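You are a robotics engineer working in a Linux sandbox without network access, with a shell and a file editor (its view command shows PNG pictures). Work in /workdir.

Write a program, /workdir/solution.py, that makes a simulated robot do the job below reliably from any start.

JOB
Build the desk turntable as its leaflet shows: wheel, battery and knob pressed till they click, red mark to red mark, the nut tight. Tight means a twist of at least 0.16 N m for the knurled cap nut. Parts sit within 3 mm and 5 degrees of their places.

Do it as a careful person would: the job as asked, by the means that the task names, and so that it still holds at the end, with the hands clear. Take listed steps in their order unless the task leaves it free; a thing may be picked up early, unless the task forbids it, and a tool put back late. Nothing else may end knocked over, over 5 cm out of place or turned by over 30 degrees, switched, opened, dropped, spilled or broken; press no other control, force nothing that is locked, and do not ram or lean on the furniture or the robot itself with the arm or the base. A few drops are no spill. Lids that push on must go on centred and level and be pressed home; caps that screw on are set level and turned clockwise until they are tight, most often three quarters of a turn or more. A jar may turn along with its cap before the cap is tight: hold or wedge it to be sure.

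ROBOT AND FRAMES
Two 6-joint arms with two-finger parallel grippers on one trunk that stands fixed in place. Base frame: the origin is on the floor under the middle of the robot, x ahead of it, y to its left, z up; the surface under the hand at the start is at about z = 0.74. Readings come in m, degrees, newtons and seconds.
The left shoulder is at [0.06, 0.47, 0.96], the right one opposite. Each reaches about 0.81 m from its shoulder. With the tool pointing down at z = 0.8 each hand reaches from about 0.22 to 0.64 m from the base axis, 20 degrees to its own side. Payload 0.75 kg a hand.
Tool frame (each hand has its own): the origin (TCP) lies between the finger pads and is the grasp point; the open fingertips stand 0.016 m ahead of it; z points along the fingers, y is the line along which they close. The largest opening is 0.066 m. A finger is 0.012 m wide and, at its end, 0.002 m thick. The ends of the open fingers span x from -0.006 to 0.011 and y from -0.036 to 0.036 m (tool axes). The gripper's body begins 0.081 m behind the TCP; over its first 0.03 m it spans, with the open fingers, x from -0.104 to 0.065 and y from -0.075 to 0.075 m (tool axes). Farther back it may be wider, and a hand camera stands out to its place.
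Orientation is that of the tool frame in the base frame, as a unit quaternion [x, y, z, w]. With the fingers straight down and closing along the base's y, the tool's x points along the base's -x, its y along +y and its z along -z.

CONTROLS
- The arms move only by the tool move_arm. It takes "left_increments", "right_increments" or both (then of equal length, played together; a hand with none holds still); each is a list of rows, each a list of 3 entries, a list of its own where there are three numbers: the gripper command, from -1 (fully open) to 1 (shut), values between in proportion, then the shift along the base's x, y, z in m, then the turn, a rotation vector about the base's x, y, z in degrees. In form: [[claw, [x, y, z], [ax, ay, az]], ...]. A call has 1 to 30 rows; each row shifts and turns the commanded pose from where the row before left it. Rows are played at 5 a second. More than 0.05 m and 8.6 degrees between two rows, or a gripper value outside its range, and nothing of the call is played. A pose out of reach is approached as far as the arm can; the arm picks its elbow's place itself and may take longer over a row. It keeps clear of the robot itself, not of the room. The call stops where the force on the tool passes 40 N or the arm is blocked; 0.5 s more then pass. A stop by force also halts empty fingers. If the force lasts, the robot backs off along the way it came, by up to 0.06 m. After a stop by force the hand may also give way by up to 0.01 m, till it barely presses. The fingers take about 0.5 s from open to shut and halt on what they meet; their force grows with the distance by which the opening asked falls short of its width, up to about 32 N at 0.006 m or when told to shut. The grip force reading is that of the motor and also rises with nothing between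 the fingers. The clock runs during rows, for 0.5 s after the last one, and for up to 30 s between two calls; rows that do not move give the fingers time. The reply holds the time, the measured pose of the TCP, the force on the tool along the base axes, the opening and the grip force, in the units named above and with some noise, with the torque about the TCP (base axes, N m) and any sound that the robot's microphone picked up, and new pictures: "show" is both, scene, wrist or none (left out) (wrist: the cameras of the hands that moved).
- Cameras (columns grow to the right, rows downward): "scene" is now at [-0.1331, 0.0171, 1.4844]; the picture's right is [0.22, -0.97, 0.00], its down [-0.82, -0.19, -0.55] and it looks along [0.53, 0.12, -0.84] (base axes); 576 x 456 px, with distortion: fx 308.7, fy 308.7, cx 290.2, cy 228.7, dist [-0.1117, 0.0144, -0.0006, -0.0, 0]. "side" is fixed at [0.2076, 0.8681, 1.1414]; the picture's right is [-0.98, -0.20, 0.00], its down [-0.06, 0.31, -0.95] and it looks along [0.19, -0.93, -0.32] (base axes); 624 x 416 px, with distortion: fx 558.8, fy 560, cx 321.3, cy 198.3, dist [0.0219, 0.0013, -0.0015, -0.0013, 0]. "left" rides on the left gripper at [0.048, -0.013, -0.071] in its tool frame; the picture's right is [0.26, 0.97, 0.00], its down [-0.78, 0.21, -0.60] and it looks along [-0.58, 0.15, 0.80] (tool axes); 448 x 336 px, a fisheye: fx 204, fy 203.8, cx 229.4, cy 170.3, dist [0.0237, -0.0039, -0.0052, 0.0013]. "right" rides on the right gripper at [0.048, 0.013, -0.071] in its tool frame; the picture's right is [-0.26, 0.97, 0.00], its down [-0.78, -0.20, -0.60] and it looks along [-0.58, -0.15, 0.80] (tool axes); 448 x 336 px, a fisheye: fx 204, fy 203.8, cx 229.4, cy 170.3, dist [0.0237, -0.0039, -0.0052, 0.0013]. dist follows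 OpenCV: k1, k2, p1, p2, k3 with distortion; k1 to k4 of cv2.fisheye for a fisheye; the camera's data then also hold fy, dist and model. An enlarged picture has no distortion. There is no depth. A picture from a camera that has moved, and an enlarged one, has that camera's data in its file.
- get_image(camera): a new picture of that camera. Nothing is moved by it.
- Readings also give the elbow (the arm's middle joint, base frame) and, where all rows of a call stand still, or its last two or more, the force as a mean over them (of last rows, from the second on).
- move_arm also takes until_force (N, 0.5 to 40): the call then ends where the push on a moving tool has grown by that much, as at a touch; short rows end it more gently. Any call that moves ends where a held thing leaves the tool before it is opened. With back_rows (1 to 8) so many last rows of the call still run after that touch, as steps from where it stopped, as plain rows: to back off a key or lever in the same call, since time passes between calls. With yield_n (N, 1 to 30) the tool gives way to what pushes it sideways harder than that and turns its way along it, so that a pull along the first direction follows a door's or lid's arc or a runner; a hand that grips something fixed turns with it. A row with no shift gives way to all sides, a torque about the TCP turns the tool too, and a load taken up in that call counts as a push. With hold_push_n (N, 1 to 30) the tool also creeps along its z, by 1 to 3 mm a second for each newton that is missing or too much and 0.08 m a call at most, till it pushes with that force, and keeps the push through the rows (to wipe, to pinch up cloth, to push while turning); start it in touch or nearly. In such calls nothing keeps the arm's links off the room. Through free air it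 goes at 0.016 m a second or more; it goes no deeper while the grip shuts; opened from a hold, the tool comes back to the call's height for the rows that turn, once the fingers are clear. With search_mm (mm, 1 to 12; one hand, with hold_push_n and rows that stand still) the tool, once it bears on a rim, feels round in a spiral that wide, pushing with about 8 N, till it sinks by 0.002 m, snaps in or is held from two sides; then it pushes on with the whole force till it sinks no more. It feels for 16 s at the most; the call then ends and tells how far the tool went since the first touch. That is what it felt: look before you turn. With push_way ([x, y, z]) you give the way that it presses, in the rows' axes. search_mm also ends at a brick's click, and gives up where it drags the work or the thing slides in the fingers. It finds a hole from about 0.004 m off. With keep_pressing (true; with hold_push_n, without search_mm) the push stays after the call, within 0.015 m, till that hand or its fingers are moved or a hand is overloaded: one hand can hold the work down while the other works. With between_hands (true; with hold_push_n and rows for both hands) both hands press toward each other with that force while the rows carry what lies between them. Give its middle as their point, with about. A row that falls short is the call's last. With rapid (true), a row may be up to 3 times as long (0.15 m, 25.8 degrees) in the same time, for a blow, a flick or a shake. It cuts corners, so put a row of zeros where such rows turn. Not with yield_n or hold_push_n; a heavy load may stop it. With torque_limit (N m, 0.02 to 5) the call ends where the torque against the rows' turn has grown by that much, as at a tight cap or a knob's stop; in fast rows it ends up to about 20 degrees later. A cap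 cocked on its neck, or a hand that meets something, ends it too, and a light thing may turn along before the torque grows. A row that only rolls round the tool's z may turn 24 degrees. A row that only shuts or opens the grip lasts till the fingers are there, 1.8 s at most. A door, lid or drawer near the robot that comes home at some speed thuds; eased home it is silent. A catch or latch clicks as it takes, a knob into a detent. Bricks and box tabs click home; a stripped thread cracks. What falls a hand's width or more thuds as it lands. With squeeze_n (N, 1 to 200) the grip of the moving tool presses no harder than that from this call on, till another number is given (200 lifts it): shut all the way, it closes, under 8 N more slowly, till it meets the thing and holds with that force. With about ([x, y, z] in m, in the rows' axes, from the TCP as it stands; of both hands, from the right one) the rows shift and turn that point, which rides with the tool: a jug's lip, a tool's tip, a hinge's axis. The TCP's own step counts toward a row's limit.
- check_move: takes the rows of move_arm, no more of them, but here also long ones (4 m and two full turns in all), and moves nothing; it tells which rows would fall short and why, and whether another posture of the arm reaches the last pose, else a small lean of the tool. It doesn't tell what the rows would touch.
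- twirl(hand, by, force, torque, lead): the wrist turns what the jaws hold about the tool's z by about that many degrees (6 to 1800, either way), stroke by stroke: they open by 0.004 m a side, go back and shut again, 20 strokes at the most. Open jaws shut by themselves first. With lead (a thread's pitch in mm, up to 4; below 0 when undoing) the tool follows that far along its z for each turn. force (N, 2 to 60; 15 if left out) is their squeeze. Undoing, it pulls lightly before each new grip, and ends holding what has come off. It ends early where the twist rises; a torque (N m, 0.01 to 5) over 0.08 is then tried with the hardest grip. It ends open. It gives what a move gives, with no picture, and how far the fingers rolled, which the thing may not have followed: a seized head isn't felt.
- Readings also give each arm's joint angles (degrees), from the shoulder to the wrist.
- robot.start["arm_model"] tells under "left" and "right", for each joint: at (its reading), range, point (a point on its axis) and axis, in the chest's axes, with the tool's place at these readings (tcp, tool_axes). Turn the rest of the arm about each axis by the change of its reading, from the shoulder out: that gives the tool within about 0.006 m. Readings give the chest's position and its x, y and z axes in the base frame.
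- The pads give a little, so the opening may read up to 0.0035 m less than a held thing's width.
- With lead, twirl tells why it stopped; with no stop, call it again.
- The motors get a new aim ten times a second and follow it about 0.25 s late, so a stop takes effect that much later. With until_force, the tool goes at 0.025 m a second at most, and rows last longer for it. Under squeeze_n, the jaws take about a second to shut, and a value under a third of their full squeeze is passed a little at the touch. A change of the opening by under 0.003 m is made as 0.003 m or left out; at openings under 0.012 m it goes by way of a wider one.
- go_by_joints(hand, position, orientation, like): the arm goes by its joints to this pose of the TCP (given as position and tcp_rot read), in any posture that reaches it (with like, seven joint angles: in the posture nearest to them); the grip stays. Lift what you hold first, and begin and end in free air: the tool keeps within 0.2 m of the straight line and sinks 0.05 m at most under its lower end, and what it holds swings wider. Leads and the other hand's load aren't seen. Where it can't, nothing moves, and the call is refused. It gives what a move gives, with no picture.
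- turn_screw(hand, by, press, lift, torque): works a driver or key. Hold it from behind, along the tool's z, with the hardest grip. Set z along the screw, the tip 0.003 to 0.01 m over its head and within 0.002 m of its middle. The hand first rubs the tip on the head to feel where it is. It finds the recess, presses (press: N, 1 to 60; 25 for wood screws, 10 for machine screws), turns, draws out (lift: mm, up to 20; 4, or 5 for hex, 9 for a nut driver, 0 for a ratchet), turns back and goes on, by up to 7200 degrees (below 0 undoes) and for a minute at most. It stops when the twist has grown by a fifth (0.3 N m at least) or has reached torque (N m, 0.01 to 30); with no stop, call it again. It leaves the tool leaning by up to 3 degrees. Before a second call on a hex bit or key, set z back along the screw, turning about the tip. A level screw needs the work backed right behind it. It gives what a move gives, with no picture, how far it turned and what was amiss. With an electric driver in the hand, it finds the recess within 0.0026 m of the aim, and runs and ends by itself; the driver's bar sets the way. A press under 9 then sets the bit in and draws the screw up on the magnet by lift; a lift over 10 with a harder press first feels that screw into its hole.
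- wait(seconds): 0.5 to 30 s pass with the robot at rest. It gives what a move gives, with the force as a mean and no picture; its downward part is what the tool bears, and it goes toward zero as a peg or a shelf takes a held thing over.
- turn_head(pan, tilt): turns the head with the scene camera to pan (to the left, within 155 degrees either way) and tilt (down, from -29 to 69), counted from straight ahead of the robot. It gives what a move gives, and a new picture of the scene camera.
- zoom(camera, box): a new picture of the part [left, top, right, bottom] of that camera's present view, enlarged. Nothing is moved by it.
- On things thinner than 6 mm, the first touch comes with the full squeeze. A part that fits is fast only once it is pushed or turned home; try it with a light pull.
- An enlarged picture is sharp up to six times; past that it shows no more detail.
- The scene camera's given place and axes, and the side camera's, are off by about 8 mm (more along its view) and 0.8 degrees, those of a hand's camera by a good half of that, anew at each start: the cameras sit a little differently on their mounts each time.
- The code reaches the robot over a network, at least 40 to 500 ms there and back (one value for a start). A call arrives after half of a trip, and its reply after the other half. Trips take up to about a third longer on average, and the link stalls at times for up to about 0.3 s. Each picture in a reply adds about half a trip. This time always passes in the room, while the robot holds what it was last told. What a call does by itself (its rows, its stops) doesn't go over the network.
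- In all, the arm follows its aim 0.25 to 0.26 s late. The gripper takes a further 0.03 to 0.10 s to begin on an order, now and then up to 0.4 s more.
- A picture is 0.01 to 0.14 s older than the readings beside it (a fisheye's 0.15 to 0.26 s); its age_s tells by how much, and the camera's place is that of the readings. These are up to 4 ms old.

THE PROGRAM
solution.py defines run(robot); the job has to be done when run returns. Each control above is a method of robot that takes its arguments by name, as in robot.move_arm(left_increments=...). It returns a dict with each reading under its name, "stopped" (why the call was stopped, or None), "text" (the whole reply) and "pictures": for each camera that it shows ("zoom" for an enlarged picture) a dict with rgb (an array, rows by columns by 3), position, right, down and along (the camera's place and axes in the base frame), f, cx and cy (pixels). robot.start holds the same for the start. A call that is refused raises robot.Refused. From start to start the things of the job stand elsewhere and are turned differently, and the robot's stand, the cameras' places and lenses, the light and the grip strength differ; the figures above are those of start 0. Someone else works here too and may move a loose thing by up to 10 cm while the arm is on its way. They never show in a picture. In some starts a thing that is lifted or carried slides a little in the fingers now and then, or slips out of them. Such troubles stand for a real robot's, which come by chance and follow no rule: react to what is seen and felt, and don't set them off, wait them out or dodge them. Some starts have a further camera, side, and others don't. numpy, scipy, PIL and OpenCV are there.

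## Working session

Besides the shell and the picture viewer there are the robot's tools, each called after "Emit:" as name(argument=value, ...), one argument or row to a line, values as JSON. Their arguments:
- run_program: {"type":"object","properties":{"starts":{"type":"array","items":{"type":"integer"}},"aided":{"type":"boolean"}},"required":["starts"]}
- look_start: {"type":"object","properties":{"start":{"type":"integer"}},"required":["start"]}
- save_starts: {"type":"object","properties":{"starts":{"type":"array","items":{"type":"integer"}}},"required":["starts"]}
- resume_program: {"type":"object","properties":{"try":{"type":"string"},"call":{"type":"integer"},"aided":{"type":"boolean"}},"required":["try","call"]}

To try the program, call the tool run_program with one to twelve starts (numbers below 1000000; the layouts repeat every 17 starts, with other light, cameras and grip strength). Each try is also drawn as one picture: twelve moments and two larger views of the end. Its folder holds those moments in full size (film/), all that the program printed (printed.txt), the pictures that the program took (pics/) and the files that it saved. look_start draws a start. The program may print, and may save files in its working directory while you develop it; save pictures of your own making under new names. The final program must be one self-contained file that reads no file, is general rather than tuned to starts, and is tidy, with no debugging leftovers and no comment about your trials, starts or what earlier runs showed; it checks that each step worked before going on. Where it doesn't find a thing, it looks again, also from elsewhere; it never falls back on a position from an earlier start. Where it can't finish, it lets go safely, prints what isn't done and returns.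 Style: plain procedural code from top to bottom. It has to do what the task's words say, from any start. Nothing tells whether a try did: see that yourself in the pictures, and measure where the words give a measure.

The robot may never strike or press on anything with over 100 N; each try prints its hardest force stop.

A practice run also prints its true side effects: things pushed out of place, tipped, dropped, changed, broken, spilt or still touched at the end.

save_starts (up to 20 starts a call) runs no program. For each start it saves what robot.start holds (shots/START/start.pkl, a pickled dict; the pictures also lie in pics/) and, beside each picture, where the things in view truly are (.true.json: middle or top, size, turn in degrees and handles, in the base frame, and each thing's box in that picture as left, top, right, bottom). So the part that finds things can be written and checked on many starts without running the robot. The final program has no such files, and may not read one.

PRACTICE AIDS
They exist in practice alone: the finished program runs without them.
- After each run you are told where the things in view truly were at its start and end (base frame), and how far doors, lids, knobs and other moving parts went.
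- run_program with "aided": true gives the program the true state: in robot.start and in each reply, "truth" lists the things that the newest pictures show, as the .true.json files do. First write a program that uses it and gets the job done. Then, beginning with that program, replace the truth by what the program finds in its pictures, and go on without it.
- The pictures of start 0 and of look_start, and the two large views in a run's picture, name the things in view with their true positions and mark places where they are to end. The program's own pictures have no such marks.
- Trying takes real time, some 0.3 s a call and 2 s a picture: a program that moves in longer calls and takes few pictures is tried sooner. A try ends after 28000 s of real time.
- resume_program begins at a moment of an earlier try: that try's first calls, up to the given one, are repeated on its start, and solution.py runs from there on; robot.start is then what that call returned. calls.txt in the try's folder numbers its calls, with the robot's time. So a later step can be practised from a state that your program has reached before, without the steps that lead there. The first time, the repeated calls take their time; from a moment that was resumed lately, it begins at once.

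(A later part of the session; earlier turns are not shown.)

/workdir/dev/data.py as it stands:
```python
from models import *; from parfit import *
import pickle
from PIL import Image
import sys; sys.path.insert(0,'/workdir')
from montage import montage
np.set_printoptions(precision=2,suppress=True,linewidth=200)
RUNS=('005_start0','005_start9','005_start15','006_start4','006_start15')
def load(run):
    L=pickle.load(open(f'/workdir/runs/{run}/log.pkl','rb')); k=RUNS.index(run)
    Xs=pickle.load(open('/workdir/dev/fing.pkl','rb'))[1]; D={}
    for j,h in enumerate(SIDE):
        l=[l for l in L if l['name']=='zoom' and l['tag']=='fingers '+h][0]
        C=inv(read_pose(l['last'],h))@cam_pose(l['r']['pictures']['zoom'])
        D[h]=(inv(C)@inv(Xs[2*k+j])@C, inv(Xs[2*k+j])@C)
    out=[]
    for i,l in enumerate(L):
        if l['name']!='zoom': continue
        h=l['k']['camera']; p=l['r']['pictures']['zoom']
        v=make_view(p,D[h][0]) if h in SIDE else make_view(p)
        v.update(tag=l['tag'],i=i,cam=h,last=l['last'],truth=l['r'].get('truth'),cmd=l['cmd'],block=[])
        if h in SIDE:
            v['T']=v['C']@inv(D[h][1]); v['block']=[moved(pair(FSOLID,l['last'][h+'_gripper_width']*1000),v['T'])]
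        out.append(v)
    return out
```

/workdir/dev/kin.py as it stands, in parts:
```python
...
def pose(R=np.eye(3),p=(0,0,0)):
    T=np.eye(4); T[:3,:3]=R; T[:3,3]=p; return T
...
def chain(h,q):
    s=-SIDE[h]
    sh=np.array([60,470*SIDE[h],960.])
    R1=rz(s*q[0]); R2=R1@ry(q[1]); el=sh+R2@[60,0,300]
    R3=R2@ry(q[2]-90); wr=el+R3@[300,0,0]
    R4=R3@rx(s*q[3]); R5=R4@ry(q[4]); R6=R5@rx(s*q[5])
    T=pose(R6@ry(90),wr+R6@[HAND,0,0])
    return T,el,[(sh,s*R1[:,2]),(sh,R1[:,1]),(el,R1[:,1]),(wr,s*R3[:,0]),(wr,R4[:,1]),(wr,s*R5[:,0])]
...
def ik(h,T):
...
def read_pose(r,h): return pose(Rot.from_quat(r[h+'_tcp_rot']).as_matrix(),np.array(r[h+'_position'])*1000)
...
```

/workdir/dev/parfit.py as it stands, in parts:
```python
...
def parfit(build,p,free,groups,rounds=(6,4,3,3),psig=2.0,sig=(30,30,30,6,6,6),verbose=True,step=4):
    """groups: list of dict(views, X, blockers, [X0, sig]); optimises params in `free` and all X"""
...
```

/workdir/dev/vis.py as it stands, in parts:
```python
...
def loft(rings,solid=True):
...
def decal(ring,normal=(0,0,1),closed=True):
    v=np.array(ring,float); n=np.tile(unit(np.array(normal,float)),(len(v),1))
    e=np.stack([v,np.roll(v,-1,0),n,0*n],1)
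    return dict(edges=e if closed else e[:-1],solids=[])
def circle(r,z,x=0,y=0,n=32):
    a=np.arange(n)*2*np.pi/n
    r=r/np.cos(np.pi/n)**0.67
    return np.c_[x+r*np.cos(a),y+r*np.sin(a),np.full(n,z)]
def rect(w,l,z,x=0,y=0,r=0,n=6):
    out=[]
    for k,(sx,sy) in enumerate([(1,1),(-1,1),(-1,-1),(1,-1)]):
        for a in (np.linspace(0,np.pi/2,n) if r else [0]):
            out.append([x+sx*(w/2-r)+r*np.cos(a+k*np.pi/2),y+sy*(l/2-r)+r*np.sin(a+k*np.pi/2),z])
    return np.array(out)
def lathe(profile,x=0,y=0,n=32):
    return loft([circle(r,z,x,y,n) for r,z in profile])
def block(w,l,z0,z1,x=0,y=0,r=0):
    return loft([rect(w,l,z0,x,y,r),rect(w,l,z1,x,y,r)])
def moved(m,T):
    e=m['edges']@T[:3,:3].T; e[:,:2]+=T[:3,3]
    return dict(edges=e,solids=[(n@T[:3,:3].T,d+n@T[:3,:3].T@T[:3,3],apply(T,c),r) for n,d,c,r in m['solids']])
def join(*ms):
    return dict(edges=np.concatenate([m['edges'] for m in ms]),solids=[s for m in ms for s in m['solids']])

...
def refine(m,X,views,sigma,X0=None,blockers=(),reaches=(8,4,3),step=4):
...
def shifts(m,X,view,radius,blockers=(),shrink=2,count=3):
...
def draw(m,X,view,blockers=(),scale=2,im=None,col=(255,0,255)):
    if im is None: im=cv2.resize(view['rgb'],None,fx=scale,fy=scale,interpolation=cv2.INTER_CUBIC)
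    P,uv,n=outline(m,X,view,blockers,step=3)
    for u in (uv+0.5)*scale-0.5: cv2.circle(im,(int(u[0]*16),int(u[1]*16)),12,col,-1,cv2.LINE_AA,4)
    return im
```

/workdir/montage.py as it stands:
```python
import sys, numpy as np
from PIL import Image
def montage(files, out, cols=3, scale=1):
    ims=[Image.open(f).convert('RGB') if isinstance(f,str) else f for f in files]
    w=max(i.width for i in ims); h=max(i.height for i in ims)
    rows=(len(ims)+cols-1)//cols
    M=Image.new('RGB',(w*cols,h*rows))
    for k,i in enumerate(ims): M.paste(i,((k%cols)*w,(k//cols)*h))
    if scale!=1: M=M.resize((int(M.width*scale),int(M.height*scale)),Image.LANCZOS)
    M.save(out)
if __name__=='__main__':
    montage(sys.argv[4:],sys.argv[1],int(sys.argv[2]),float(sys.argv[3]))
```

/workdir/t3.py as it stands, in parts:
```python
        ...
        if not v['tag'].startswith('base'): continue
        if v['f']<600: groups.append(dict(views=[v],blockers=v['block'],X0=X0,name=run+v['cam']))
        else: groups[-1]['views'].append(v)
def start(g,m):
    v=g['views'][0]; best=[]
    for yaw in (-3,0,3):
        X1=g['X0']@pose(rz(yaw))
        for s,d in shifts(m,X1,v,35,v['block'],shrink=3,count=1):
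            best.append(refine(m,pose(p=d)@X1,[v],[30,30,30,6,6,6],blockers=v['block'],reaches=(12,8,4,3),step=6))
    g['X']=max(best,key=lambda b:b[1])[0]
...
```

View /workdir/v/a.png

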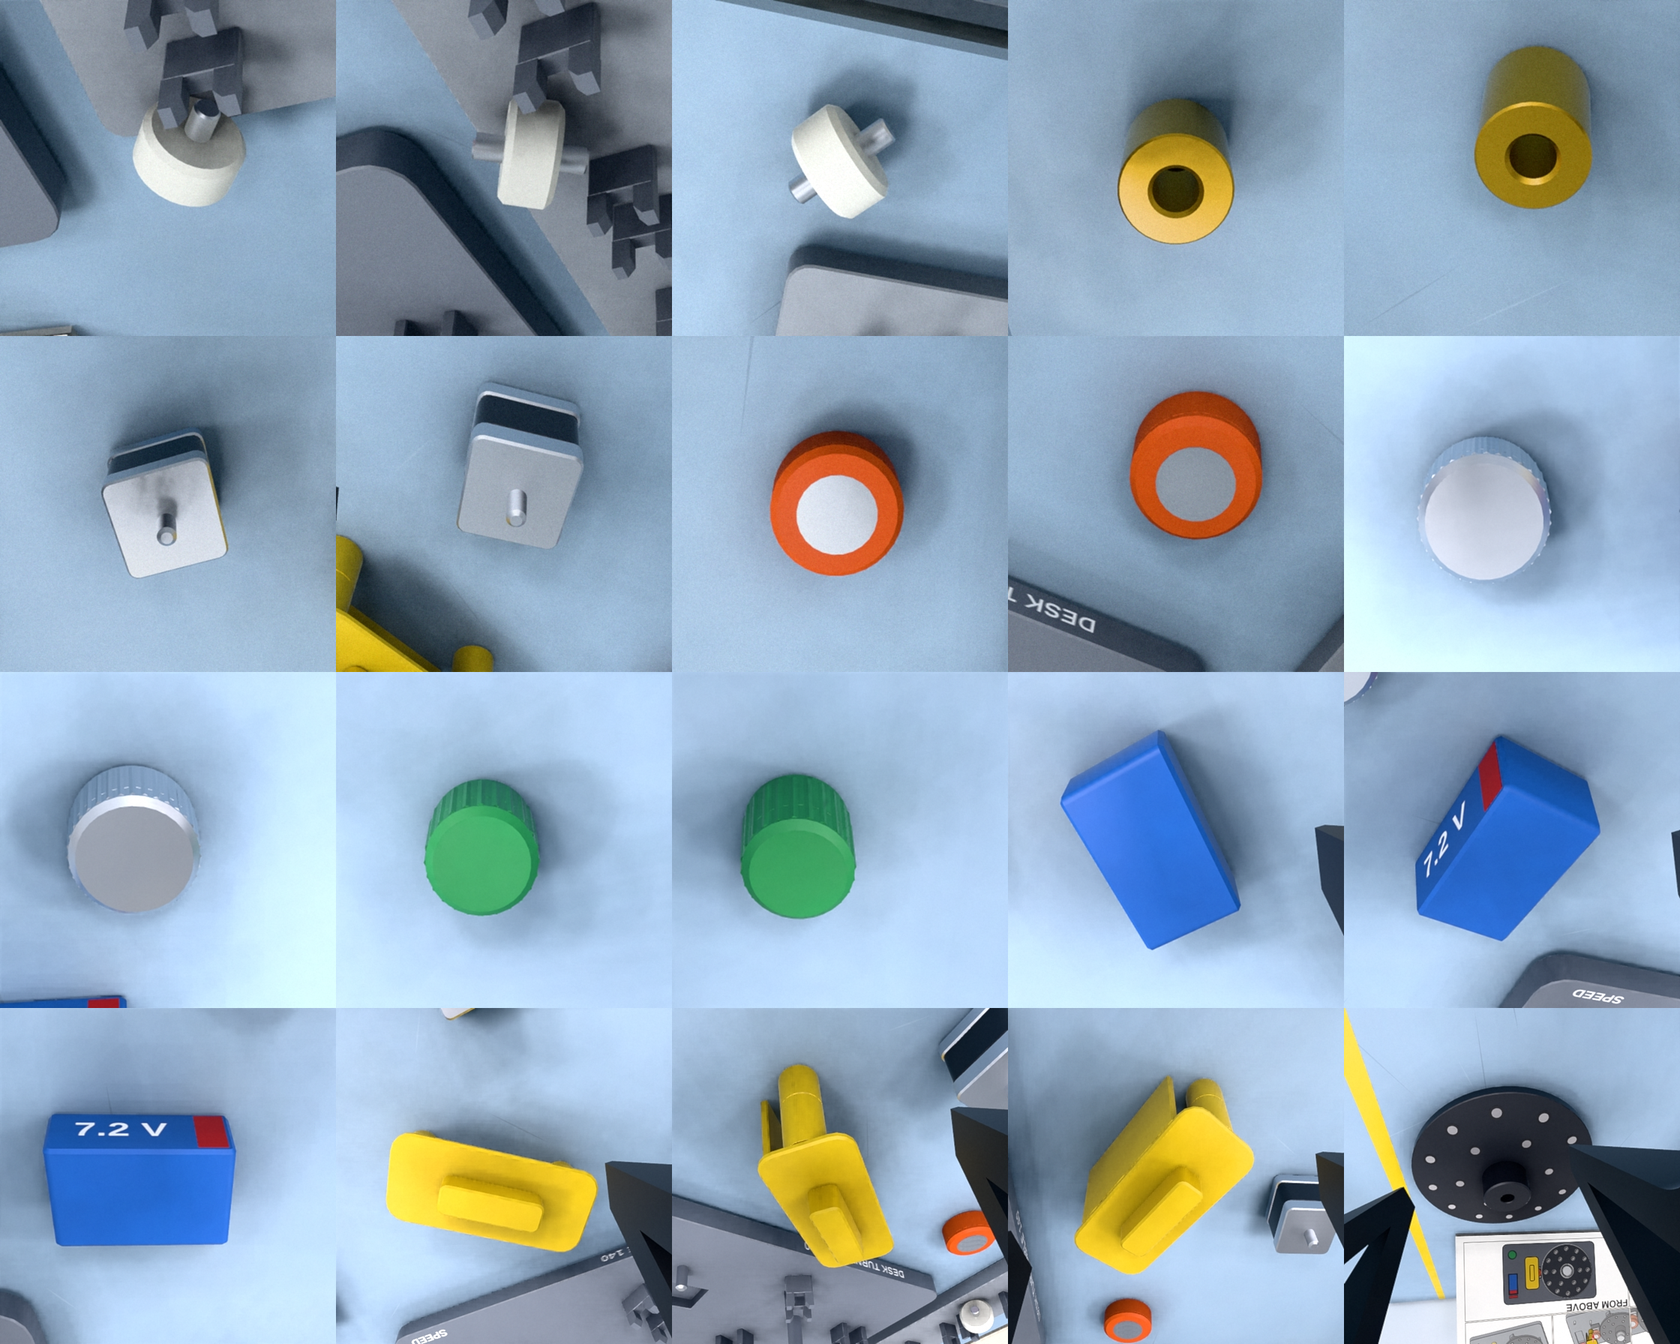

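```bash
cd /workdir/dev; cat > parts0.py <<'EOF'
from models import *
def P(p): return type('P',(),p)
def roller(p):
    g=P(p)
    return moved(join(lathe([(12-g.c,-g.hw),(12,-g.hw+g.c),(12,g.hw-g.c),(12-g.c,g.hw)]),lathe([(g.ar,-g.al),(g.ar,g.al)],n=16)),pose(ry(90)))
def bearing(p):
    g=P(p)
    return join(lathe([(13,0),(13,g.h-g.c),(13-g.c,g.h)]),decal(circle(g.b1,g.h+.01)),decal(circle(g.b0,g.h-0.02)))
def motor(p):
    g=P(p)
    return join(block(28,28,g.z1,g.h,r=g.r),block(g.w,g.w,g.z0,g.z1,r=g.r),block(28,28,0,g.z0,r=g.r),lathe([(g.sr,g.h),(g.sr,g.sh-0.6),(g.sr-0.6,g.sh)],n=16))
def wheel(p):
    g=P(p)
    return join(lathe([(15-g.c,0),(15,g.c),(15,g.h-g.c),(15-g.c,g.h)]),decal(circle(g.d,g.h+.01)))
def nut(p):
    g=P(p)
    return lathe([(g.r,0),(g.r,g.h-g.c),(g.r-g.c2,g.h)])
knob=nut
def battery(p):
    g=P(p)
    return join(loft([rect(22-2*g.c,50-2*g.c,0,r=0.3,n=2),rect(22,50,g.c,r=g.c,n=2),rect(22,50,30-g.c,r=g.c,n=2),rect(22-2*g.c,50-2*g.c,30,r=0.3,n=2)]),decal(rect(g.rw,g.r1-g.r0,30.05,0,(g.r0+g.r1)/2)))
def guard(p):
    g=P(p)
    return join(block(36,82,g.z0,g.z1,r=g.r),block(g.hw,g.hl,g.z1,g.h,x=g.hx,r=g.hr),block(g.st,g.sl,g.sz,g.z0,x=g.sx),*[lathe([(g.lr,0),(g.lr,g.z0)],g.lx,s*g.ly,n=20) for s in (1,-1)])
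def platter(p):
    g=P(p)
    return join(lathe([(70,0),(70,g.t)],n=48),lathe([(g.hr,g.t),(g.hr,g.h)]),decal(circle(g.b,g.h+.01)),
      *[decal(circle(g.dr,g.t+.01,g.R1*np.cos(a),g.R1*np.sin(a),n=10)) for a in np.arange(12)*np.pi/6],
      *[decal(circle(g.dr2,g.t+.01,g.R2*np.cos(a+np.radians(g.a2)),g.R2*np.sin(a+np.radians(g.a2)),n=10)) for a in np.arange(6)*np.pi/3])
SPEC={'roller':(roller,dict(c=1,hw=6,ar=2.7,al=13)),
 'brass bearing':(bearing,dict(h=27,c=0.5,b1=6.5,b0=5.4)),
 'stepper motor':(motor,dict(h=28,z1=24,z0=4,w=27.5,r=2.5,sr=2.5,sh=40)),
 'drive wheel':(wheel,dict(h=14,c=1,d=9)),
 'knurled cap nut':(nut,dict(r=14,h=16,c=1.5,c2=1.5)),
 'speed knob':(knob,dict(r=11,h=20,c=1.5,c2=1.5)),
 'battery pack':(battery,dict(c=0.8,rw=20,r0=15,r1=23)),
 'wheel guard':(guard,dict(z0=42,z1=45,h=56,r=6,hw=12,hl=40,hx=0,hr=3,st=2,sl=70,sz=0,sx=16,lr=7,lx=0,ly=33)),
 'dotted platter':(platter,dict(t=6,hr=16,h=30,b=5.5,dr=3.5,R1=58,dr2=3,R2=36,a2=0))}
EOF
cat > /workdir/t6.py <<'EOF'
import sys; sys.path.insert(0,'/workdir/dev')
from data import *; from parts0 import *
VS={r:load(r) for r in ('006_start4','006_start15')}
def fitpart(name,fixed=(),show=True):
    build,p=SPEC[name]; m=build(p); G=[]
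    for run,V in VS.items():
        truth=pickle.load(open(f'/workdir/shots/{run.split("start")[1]}/start.pkl','rb'))
        import json,glob
        th=[t for f in glob.glob(f'/workdir/shots/{run.split("start")[1]}/pics/*.true.json') for t in json.load(open(f))['things'] if t['name']==name]
        for v in V:
            if not v['tag'].startswith(name+' '+v['cam']): continue
            c=np.array(eval(v['tag'][v['tag'].index('['):]))*1000
            t=min(th,key=lambda t:np.linalg.norm(np.array(t['centre'])*1000-c))
            if name=='roller' and t['tilt']: 
                if abs(c[2]-751)<0.1: continue
            foot=c-[0,0,t['size'][2]*500]
            if name=='roller': Xs=[pose(rz(t['yaw']+a),c) for a in range(0,180,15)]
            elif name=='battery pack': Xs=[pose(rz(t['yaw']+a)@ry(b),c)@pose(p=[0,0,-15]) for a in (0,90,180,270) for b in (90,-90)]
            elif name=='dotted platter': Xs=[pose(rz(t['yaw']+a),foot) for a in range(0,60,10)]
            else: Xs=[pose(rz(t['yaw']+a),foot) for a in ((0,180) if 'guard' in name else (0,))]
            best=None
            for X in Xs:
                for s,d in shifts(m,X,v,25,v['block'],shrink=4,count=1):
                    Y,q,n,_=refine(m,pose(p=d)@X,[v],(8,8,8,3,3,10),blockers=v['block'],reaches=(20,10,5,3))
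                    if best is None or q*n**.3>best[0]: best=(q*n**.3,Y)
            G.append(dict(views=[v],X=best[1],blockers=v['block'],sig=(8,8,8,3,3,10)))
    print(name,end=': ')
    p=parfit(build,p,[k for k in p if k not in fixed],G,rounds=(12,8,6,4,3,3),psig=1.0)
    print('   ',[round(float(g['q']),2) for g in G])
    return [Image.fromarray(draw(build(p),g['X'],g['views'][0],g['blockers'],1)) for g in G]
if __name__=='__main__':
    ims=[]
    for n in sys.argv[1:]:
        name=[k for k in SPEC if n in k][0]
        ims+=fitpart(name,{'brass bearing':'h','drive wheel':'h','knurled cap nut':'rh','speed knob':'rh'}.get(name,()))[:6]
    montage(ims,'/workdir/v/a.png',6,0.7)
EOF
cd /workdir; time python3 t6.py roller bearing motor drive nut
```

```text
roller: q 0.824 c=1.53 hw=6.06 ar=3.01 al=12.53
    [0.82, 0.93, 0.85, 0.75, 0.85, 0.86, 0.86, 0.86, 0.8, 0.79, 0.76, 0.83, 0.82, 0.76]
brass bearing: q 0.822 c=0.52 b1=6.24 b0=4.84
    [0.89, 0.79, 0.75, 0.9, 0.85, 0.74]
stepper motor: q 0.757 h=30.23 z1=22.51 z0=5.24 w=28.00 r=2.87 sr=2.42 sh=41.23
    [0.73, 0.82, 0.69, 0.75, 0.75, 0.79]
drive wheel: q 0.827 c=1.51 d=9.00
    [0.93, 0.75, 0.83, 0.88, 0.78, 0.79]
knurled cap nut: q 0.843 c=1.55 c2=1.53
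    [0.82, 0.86, 0.84, 0.86, 0.86, 0.83]
real	0m7.628s
user	0m7.279s
sys	0m0.439s
```

View /workdir/v/a.png

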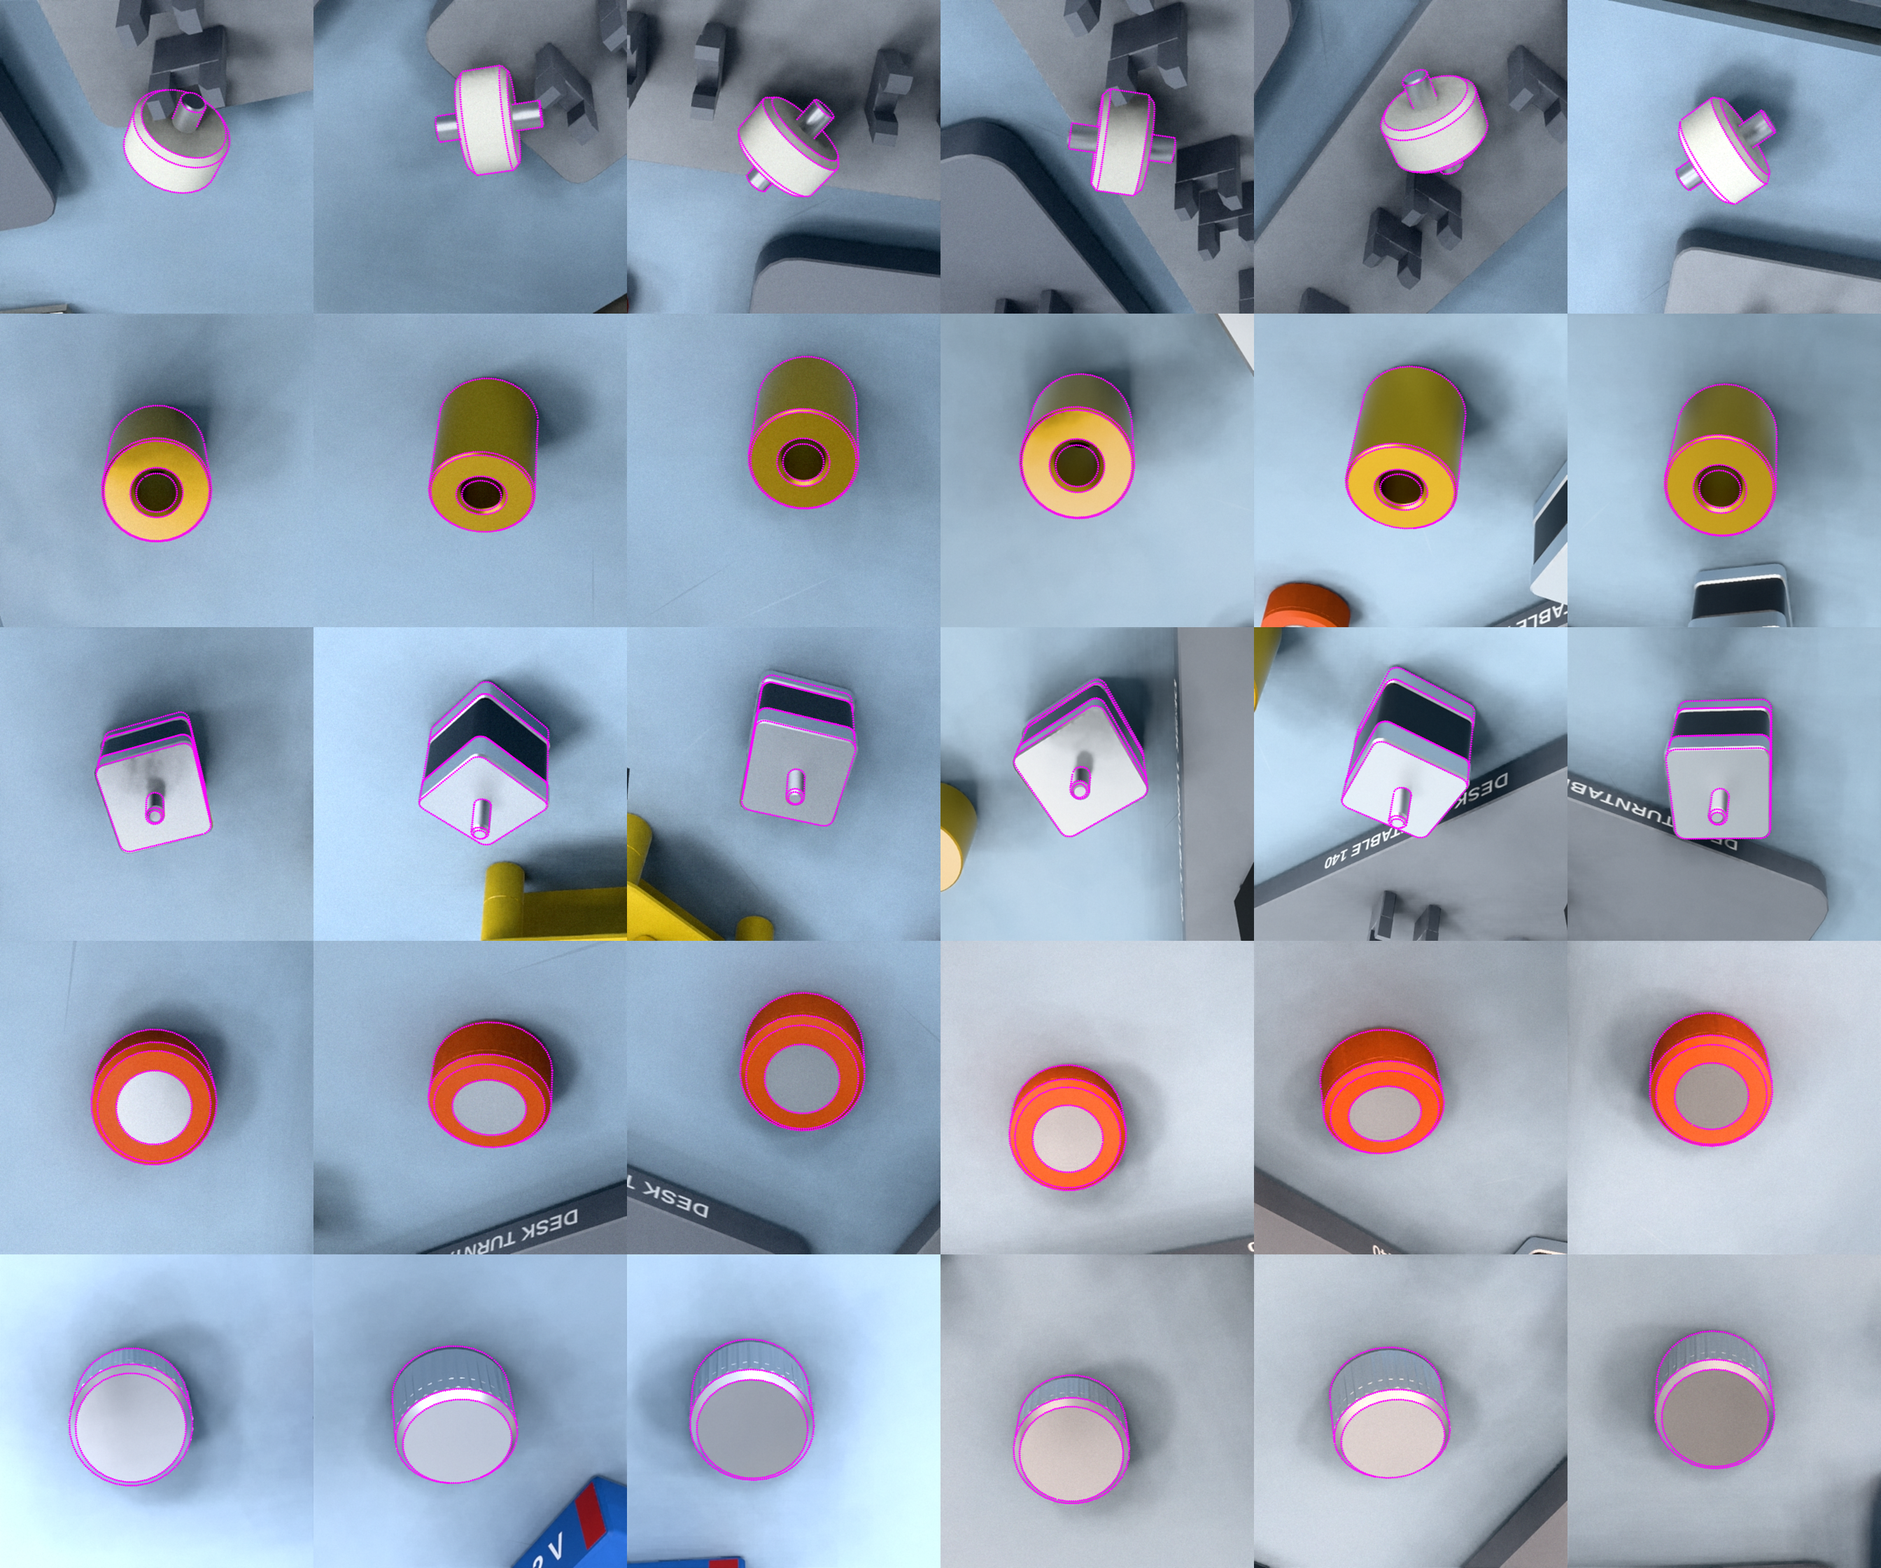

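```bash
cd /workdir; python3 - <<'EOF'
import re
s=open('dev/parts0.py').read()
s=s.replace("return join(block(28,28,g.z1,g.h,r=g.r),block(g.w,g.w,g.z0,g.z1,r=g.r),block(28,28,0,g.z0,r=g.r),","return join(loft([rect(28,28,g.z1,r=g.r),rect(28,28,g.h-g.c,r=g.r),rect(28-2*g.c,28-2*g.c,g.h,r=g.r-g.c)]),block(g.w,g.w,g.z0,g.z1,r=g.r),loft([rect(28-2*g.c2,28-2*g.c2,0,r=g.r-g.c2),rect(28,28,g.c2,r=g.r),rect(28,28,g.z0,r=g.r)]),")
s=s.replace("dict(h=28,z1=24,z0=4,w=27.5,r=2.5,sr=2.5,sh=40)","dict(h=29,z1=23,z0=5,w=27.5,r=3,sr=2.5,sh=40,c=0.8,c2=0.8)")
open('dev/parts0.py','w').write(s)
s=open('t6.py').read()
s=s.replace("'speed knob':'rh'","'speed knob':'rh','stepper motor':('sh',),'wheel guard':('h',),'dotted platter':('h',)")
open('t6.py','w').write(s)
EOF
time python3 t6.py motor knob battery guard platter
```

```text
stepper motor: q 0.832 h=30.22 z1=23.42 z0=6.58 w=28.00 r=3.17 sr=2.42 c=0.63 c2=1.46
    [0.9, 0.9, 0.63, 0.83, 0.84, 0.87]
speed knob: q 0.79 c=1.57 c2=1.50
    [0.84, 0.74, 0.75, 0.81, 0.76, 0.83]
battery pack: q 0.723 c=0.98 rw=18.81 r0=14.80 r1=23.07
    [0.7, 0.74, 0.73, 0.66, 0.71, 0.81]
wheel guard: q 0.777 z0=42.71 z1=43.88 r=8.07 hw=11.94 hl=39.83 hx=-0.01 hr=3.24 st=0.07 sl=64.33 sz=-1.37 sx=17.63 lr=7.98 lx=0.06 ly=32.96
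    [0.85, 0.72, 0.78, 0.8, 0.74, 0.8]
dotted platter: q 0.859 t=8.20 hr=17.81 b=5.40 dr=3.04 R1=58.35 dr2=3.03 R2=36.20 a2=-0.02
    [0.88, 0.84, 0.83, 0.88, 0.88, 0.85]
real	0m6.542s
user	0m6.292s
sys	0m0.380s
```

View /workdir/v/a.png

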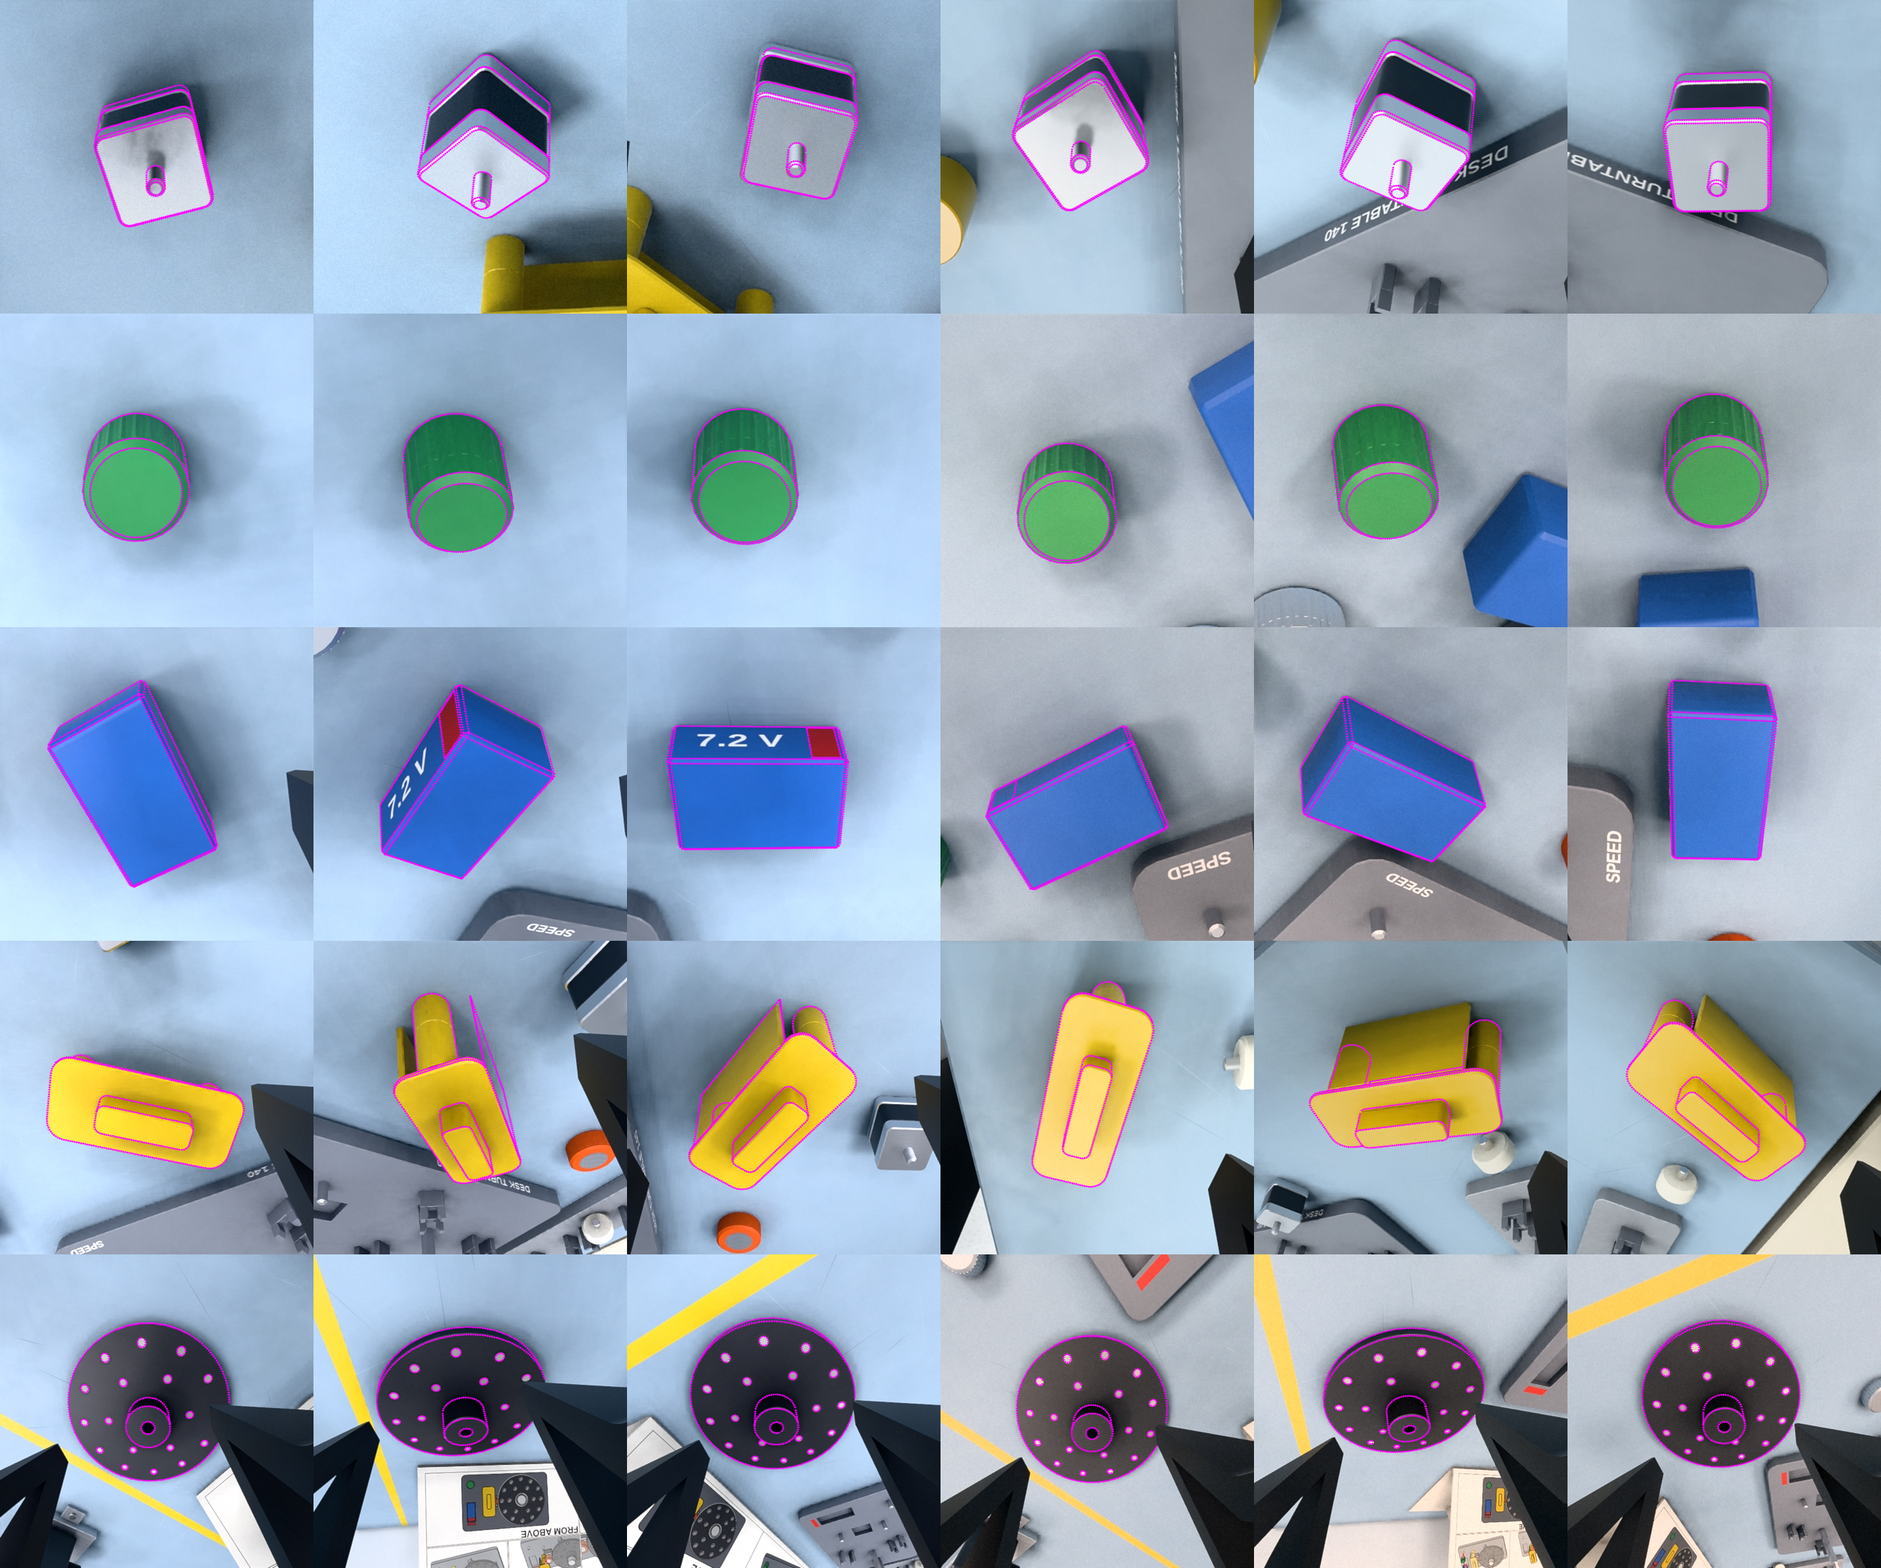

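```bash
cd /workdir
cat > t7.py <<'EOF'
import sys; sys.path.insert(0,'/workdir/dev')
from kin import *; import pickle
np.set_printoptions(precision=3,suppress=True,linewidth=200)
def jacobian(h,q):
    T,_,ax=chain(h,q)
    return np.array([np.r_[np.cross(a,T[:3,3]-p)/1000,a] for p,a in ax]).T
for run,h in (('007_start0','left'),('006_start4','left'),('006_start15','left'),('006_start4','right')):
    L=pickle.load(open(f'runs/{run}/log.pkl','rb')); D=[]
    for l in L:
        if l['name']!='move_arm' or h+'_increments' not in l['k']: continue
        r=l['r']
        if r['stopped'] : break
        q=ik(h,read_pose(r,h)); qc=ik(h,l['cmd'][h])
        if q is None or qc is None or np.abs(qc-q).max()>8: continue
        w=np.r_[r[h+'_wrist_force'],r[h+'_wrist_torque']]
        tau=jacobian(h,q).T@w
        T,el,ax=chain(h,q)
        wr=ax[3][0]
        # gravity lever arms about each axis of points: elbow, wrist, tcp, tool x offset
        lev=np.array([[np.cross(P-p,[0,0,-1])@a/1000 if k<=lim else 0 for P,lim in ((el,1),(wr,2),(T[:3,3],5),(T[:3,3]+100*T[:3,0],5))] for k,(p,a) in enumerate(ax)])
        D.append((qc-q,tau,lev,q))
    e=np.array([d[0] for d in D]); tau=np.array([d[1] for d in D]); lev=np.array([d[2] for d in D])
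    print(run,h,len(D))
    for j in range(6):
        A=np.c_[tau[:,j],np.ones(len(e)),lev[:,j]]
        x=np.linalg.solve(A.T@A+1e-4*np.eye(6),A.T@e[:,j])
        print('  j',j,'deg/Nm,const,grav',x,'res',(A@x-e[:,j]).std().round(3),'e std',e[:,j].std().round(2),'tau range',np.percentile(tau[:,j],[5,95]))
EOF
python3 t7.py; python3 -c "
import pickle
L=pickle.load(open('/workdir/runs/007_start0/log.pkl','rb'))
print(L[-1]['r']['text']); print([ (l['r']['text'][:400]) for l in L if l['r'].get('stopped')])"
```

```text
007_start0 left 120
  j 0 deg/Nm,const,grav [-0.134  0.422  0.     0.     0.     0.   ] res 0.162 e std 0.17 tau range [-0.316  0.485]
  j 1 deg/Nm,const,grav [  0.229   8.346  29.211 -14.573 -43.34   35.765] res 1.032 e std 1.2 tau range [-1.156  1.278]
  j 2 deg/Nm,const,grav [-0.211 -1.57   0.    10.85  -3.47  -6.208] res 0.336 e std 0.71 tau range [-3.091  3.112]
  j 3 deg/Nm,const,grav [ -0.948  -1.201   0.      0.    -39.009  11.253] res 0.268 e std 0.32 tau range [-0.188  0.197]
  j 4 deg/Nm,const,grav [  0.111  -2.029   0.      0.     27.658 -16.722] res 0.323 e std 0.52 tau range [-2.143  2.303]
  j 5 deg/Nm,const,grav [-2.778  1.065  0.     0.     0.    28.309] res 0.33 e std 0.36 tau range [-0.068  0.064]
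006_start4 left 27
  j 0 deg/Nm,const,grav [0.084 0.636 0.    0.    0.    0.   ] res 0.393 e std 0.39 tau range [-0.564  0.329]
  j 1 deg/Nm,const,grav [  1.299  -3.964 -30.91    5.429  -7.265  24.261] res 1.069 e std 1.31 tau range [0.06  1.145]
  j 2 deg/Nm,const,grav [ -0.385   3.291   0.     11.086 -13.575 -11.501] res 1.118 e std 1.52 tau range [-2.07   3.046]
  j 3 deg/Nm,const,grav [ -4.14   -1.926   0.      0.    103.365  11.503] res 1.296 e std 1.78 tau range [-0.134  0.187]
  j 4 deg/Nm,const,grav [ 0.458 -0.388  0.     0.     1.256  5.704] res 1.047 e std 1.25 tau range [-1.488  1.914]
  j 5 deg/Nm,const,grav [28.396  1.17   0.     0.    -0.    11.46 ] res 1.607 e std 1.92 tau range [-0.07   0.046]
006_start15 left 29
  j 0 deg/Nm,const,grav [0.398 0.53  0.    0.    0.    0.   ] res 0.53 e std 0.55 tau range [-0.697  0.495]
  j 1 deg/Nm,const,grav [ -0.148   2.438  -4.435  -0.768 -22.99   23.399] res 0.814 e std 0.99 tau range [-0.073  1.588]
  j 2 deg/Nm,const,grav [ -0.354   2.627   0.     18.43  -19.506  -6.654] res 0.546 e std 0.81 tau range [-2.308  3.096]
  j 3 deg/Nm,const,grav [ 0.351 -1.792  0.     0.    94.367  4.342] res 1.478 e std 1.92 tau range [-0.162  0.198]
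  j 4 deg/Nm,const,grav [ 0.298 -1.453  0.     0.    12.635 -4.854] res 0.878 e std 0.92 tau range [-1.24   1.997]
  j 5 deg/Nm,const,grav [ 17.873   1.13    0.      0.      0.    -32.14 ] res 2.083 e std 2.16 tau range [-0.049  0.046]
006_start4 right 21
  j 0 deg/Nm,const,grav [-0.222  0.548  0.     0.     0.     0.   ] res 0.411 e std 0.42 tau range [-0.296  0.526]
  j 1 deg/Nm,const,grav [  1.402   1.863   2.537  12.455 -22.447   4.726] res 0.371 e std 0.86 tau range [-0.09   1.491]
  j 2 deg/Nm,const,grav [ -1.177   5.739   0.      2.313 -91.382  88.268] res 0.644 e std 1.03 tau range [-2.222  3.496]
  j 3 deg/Nm,const,grav [ -3.191  -2.327   0.      0.    -85.464 -35.805] res 0.745 e std 1.22 tau range [-0.126  0.118]
  j 4 deg/Nm,const,grav [  1.148  -4.602   0.      0.     60.215 -66.608] res 0.728 e std 1.14 tau range [-1.455  2.514]
  j 5 deg/Nm,const,grav [-13.226   1.523   0.      0.     -0.    -61.133] res 1.221 e std 1.28 tau range [-0.029  0.048]
time_s: 129.1
left_position: [0.3279, 0.3024, 0.7823]
left_tcp_rot: [0.256, 0.967, -0.007, -0.005]
left_wrist_force: [-0.3, -0.3, -5.1]
left_wrist_torque: [-0.08, -0.12, 0.04]
left_gripper_width: 0.0
left_grasp_force: 0.1
left_joint angles: [31.4, 17.4, 0.0, 127.9, 1.7, 35.1, 0.3]
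left_elbow: [0.185, 0.394, 1.2279]
right_position: [0.2989, -0.4197, 1.0247]
right_tcp_rot: [0.0, 1.0, 0.005, 0.0]
right_wrist_force: [0.5, 1.0, -0.4]
right_wrist_torque: [0.01, 0.0, -0.02]
right_gripper_width: 0.066
right_grasp_force: 0.1
right_joint angles: [11.4, -21.4, 0.0, 118.4, 0.6, 82.9, 11.3]
right_elbow: [0.007, -0.4809, 1.2608]
left joints allow a turn about the tool's z of: [170.0, -170.0]
chest position: [0.0001, 0.0, 0.9601]
chest axes: [[1.0, 0.0, 0.0], [0.0, 1.0, 0.0], [0.0, 0.0, 1.0]]
head pan, tilt: [13.0, 56.9]
stops so far: 1, the hardest at 48 N
['time_s: 118.0\nleft_position: [0.3291, 0.3011, 0.7557]\nleft_tcp_rot: [0.256, 0.967, -0.01, 0.003]\nleft_wrist_force: [-2.3, -0.2, -0.1]\nleft_mean force: [-12.5, 9.83, 38.7]\nleft_wrist_torque: [-0.12, -0.14, 0.06]\nleft_gripper_width: 0.0\nleft_grasp_force: 0.0\nleft_joint angles: [31.5, 21.9, 0.0, 128.4, 2.0, 29.1, 0.1]\nleft_elbow: [0.203, 0.383, 1.216]\nright_position: [0.2989, -0.4197, 1.0246]\nright_t', 'time_s: 122.6\nleft_position: [0.3332, 0.2995, 0.7556]\nleft_tcp_rot: [0.255, 0.967, -0.01, 0.009]\nleft_wrist_force: [0.3, 0.4, 0.1]\nleft_wrist_torque: [-0.1, -0.17, 0.01]\nleft_gripper_width: 0.0\nleft_grasp_force: 0.1\nleft_joint angles: [31.4, 22.1, 0.0, 128.0, 1.8, 28.6, 0.2]\nleft_elbow: [0.2039, 0.3819, 1.2151]\nright_position: [0.2989, -0.4197, 1.0246]\nright_tcp_rot: [0.0, 1.0, 0.005, 0.0]\nright_w']
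```

```bash
cd /workdir; cat > dev/truth.py <<'EOF'
import json,glob,numpy as np
def things(start):
    out=[]
    for f in sorted(glob.glob(f'/workdir/shots/{start}/pics/*.true.json')):
        for t in json.load(open(f))['things']:
            if not any(o['name']==t['name'] and o['centre']==t['centre'] for o in out): out.append(t)
    return out
EOF
cat > t8.py <<'EOF'
import sys; sys.path.insert(0,'/workdir/dev'); from truth import *; from kin import *; import cv2
from montage import montage; from PIL import Image
ims=[]
COL={'roller':(0,0,0),'turntable base':(90,90,90),'roller holder':(160,160,160),'brass bearing':(170,130,0),'stepper motor':(0,150,150),'dotted platter':(0,0,0),'wheel guard':(220,200,0),'drive wheel':(255,100,0),'knurled cap nut':(200,0,200),'battery pack':(0,0,255),'speed knob':(0,170,0)}
S=0.45
px=lambda p:(int((450-p[1])*S),int((740-p[0])*S))
for s in range(17):
    im=np.full((int(560*S),int(900*S),3),255,'u1')
    for y in (470,-470): cv2.circle(im,px((60,y)),int(590*S),(255,170,170),1)
    for t in things(s):
        if t['name'] not in COL: continue
        c=np.array(t['centre'])*1000; w,l=np.array(t['size'][:2])*500
        if t['name'] in('dotted platter','brass bearing','drive wheel','knurled cap nut','speed knob'): cv2.circle(im,px(c),int(w*S),COL[t['name']],2); continue
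        if t['name']=='battery pack': w=15
        pts=[px(c+rz(t['yaw'])@[a*w,b*l,0]) for a,b in((1,1),(1,-1),(-1,-1),(-1,1))]
        cv2.polylines(im,[np.array(pts)],True,COL[t['name']],2)
        if t['name']=='turntable base':
            sp=c+rz(t['yaw'])@[-45,0,0]; cv2.circle(im,px(sp),3,(255,0,0),-1)
            d=lambda p:[int(np.hypot(p[0]-60,p[1]-y)) for y in(470,-470)]
            print(s,'spindle',d(sp),'motor',d(c+rz(t['yaw'])@[40,0,0]),'batt',d(c+rz(t['yaw'])@[100,25,0]),'far fork',min(d(c+rz(t['yaw'])@[-20,43,0])))
    cv2.putText(im,str(s),(5,20),0,0.7,(0,0,0),2); cv2.rectangle(im,(0,0),(im.shape[1]-1,im.shape[0]-1),(0,0,0)); ims.append(Image.fromarray(im))
montage(ims,'v/a.png',4,1)
EOF
python3 t8.py
```

```text
0 spindle [598, 757] motor [650, 692] batt [708, 666] far fork 647
1 spindle [583, 695] motor [654, 644] batt [719, 634] far fork 629
2 spindle [650, 702] motor [692, 629] batt [747, 594] far fork 699
3 spindle [533, 766] motor [584, 696] batt [642, 664] far fork 582
4 spindle [655, 728] motor [712, 669] batt [772, 652] far fork 704
5 spindle [618, 697] motor [676, 633] batt [737, 610] far fork 667
6 spindle [633, 706] motor [693, 647] batt [755, 629] far fork 682
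7 spindle [638, 681] motor [699, 621] batt [761, 603] far fork 687
8 spindle [688, 645] motor [763, 609] batt [828, 613] far fork 672
9 spindle [602, 655] motor [673, 602] batt [738, 591] far fork 647
10 spindle [665, 699] motor [726, 644] batt [788, 631] far fork 713
11 spindle [652, 713] motor [718, 662] batt [781, 653] far fork 700
12 spindle [636, 701] motor [705, 653] batt [769, 646] far fork 683
13 spindle [662, 686] motor [731, 640] batt [795, 635] far fork 708
14 spindle [713, 628] motor [669, 699] batt [620, 739] far fork 626
15 spindle [568, 687] motor [629, 621] batt [691, 596] far fork 616
16 spindle [650, 683] motor [714, 629] batt [777, 617] far fork 697
```

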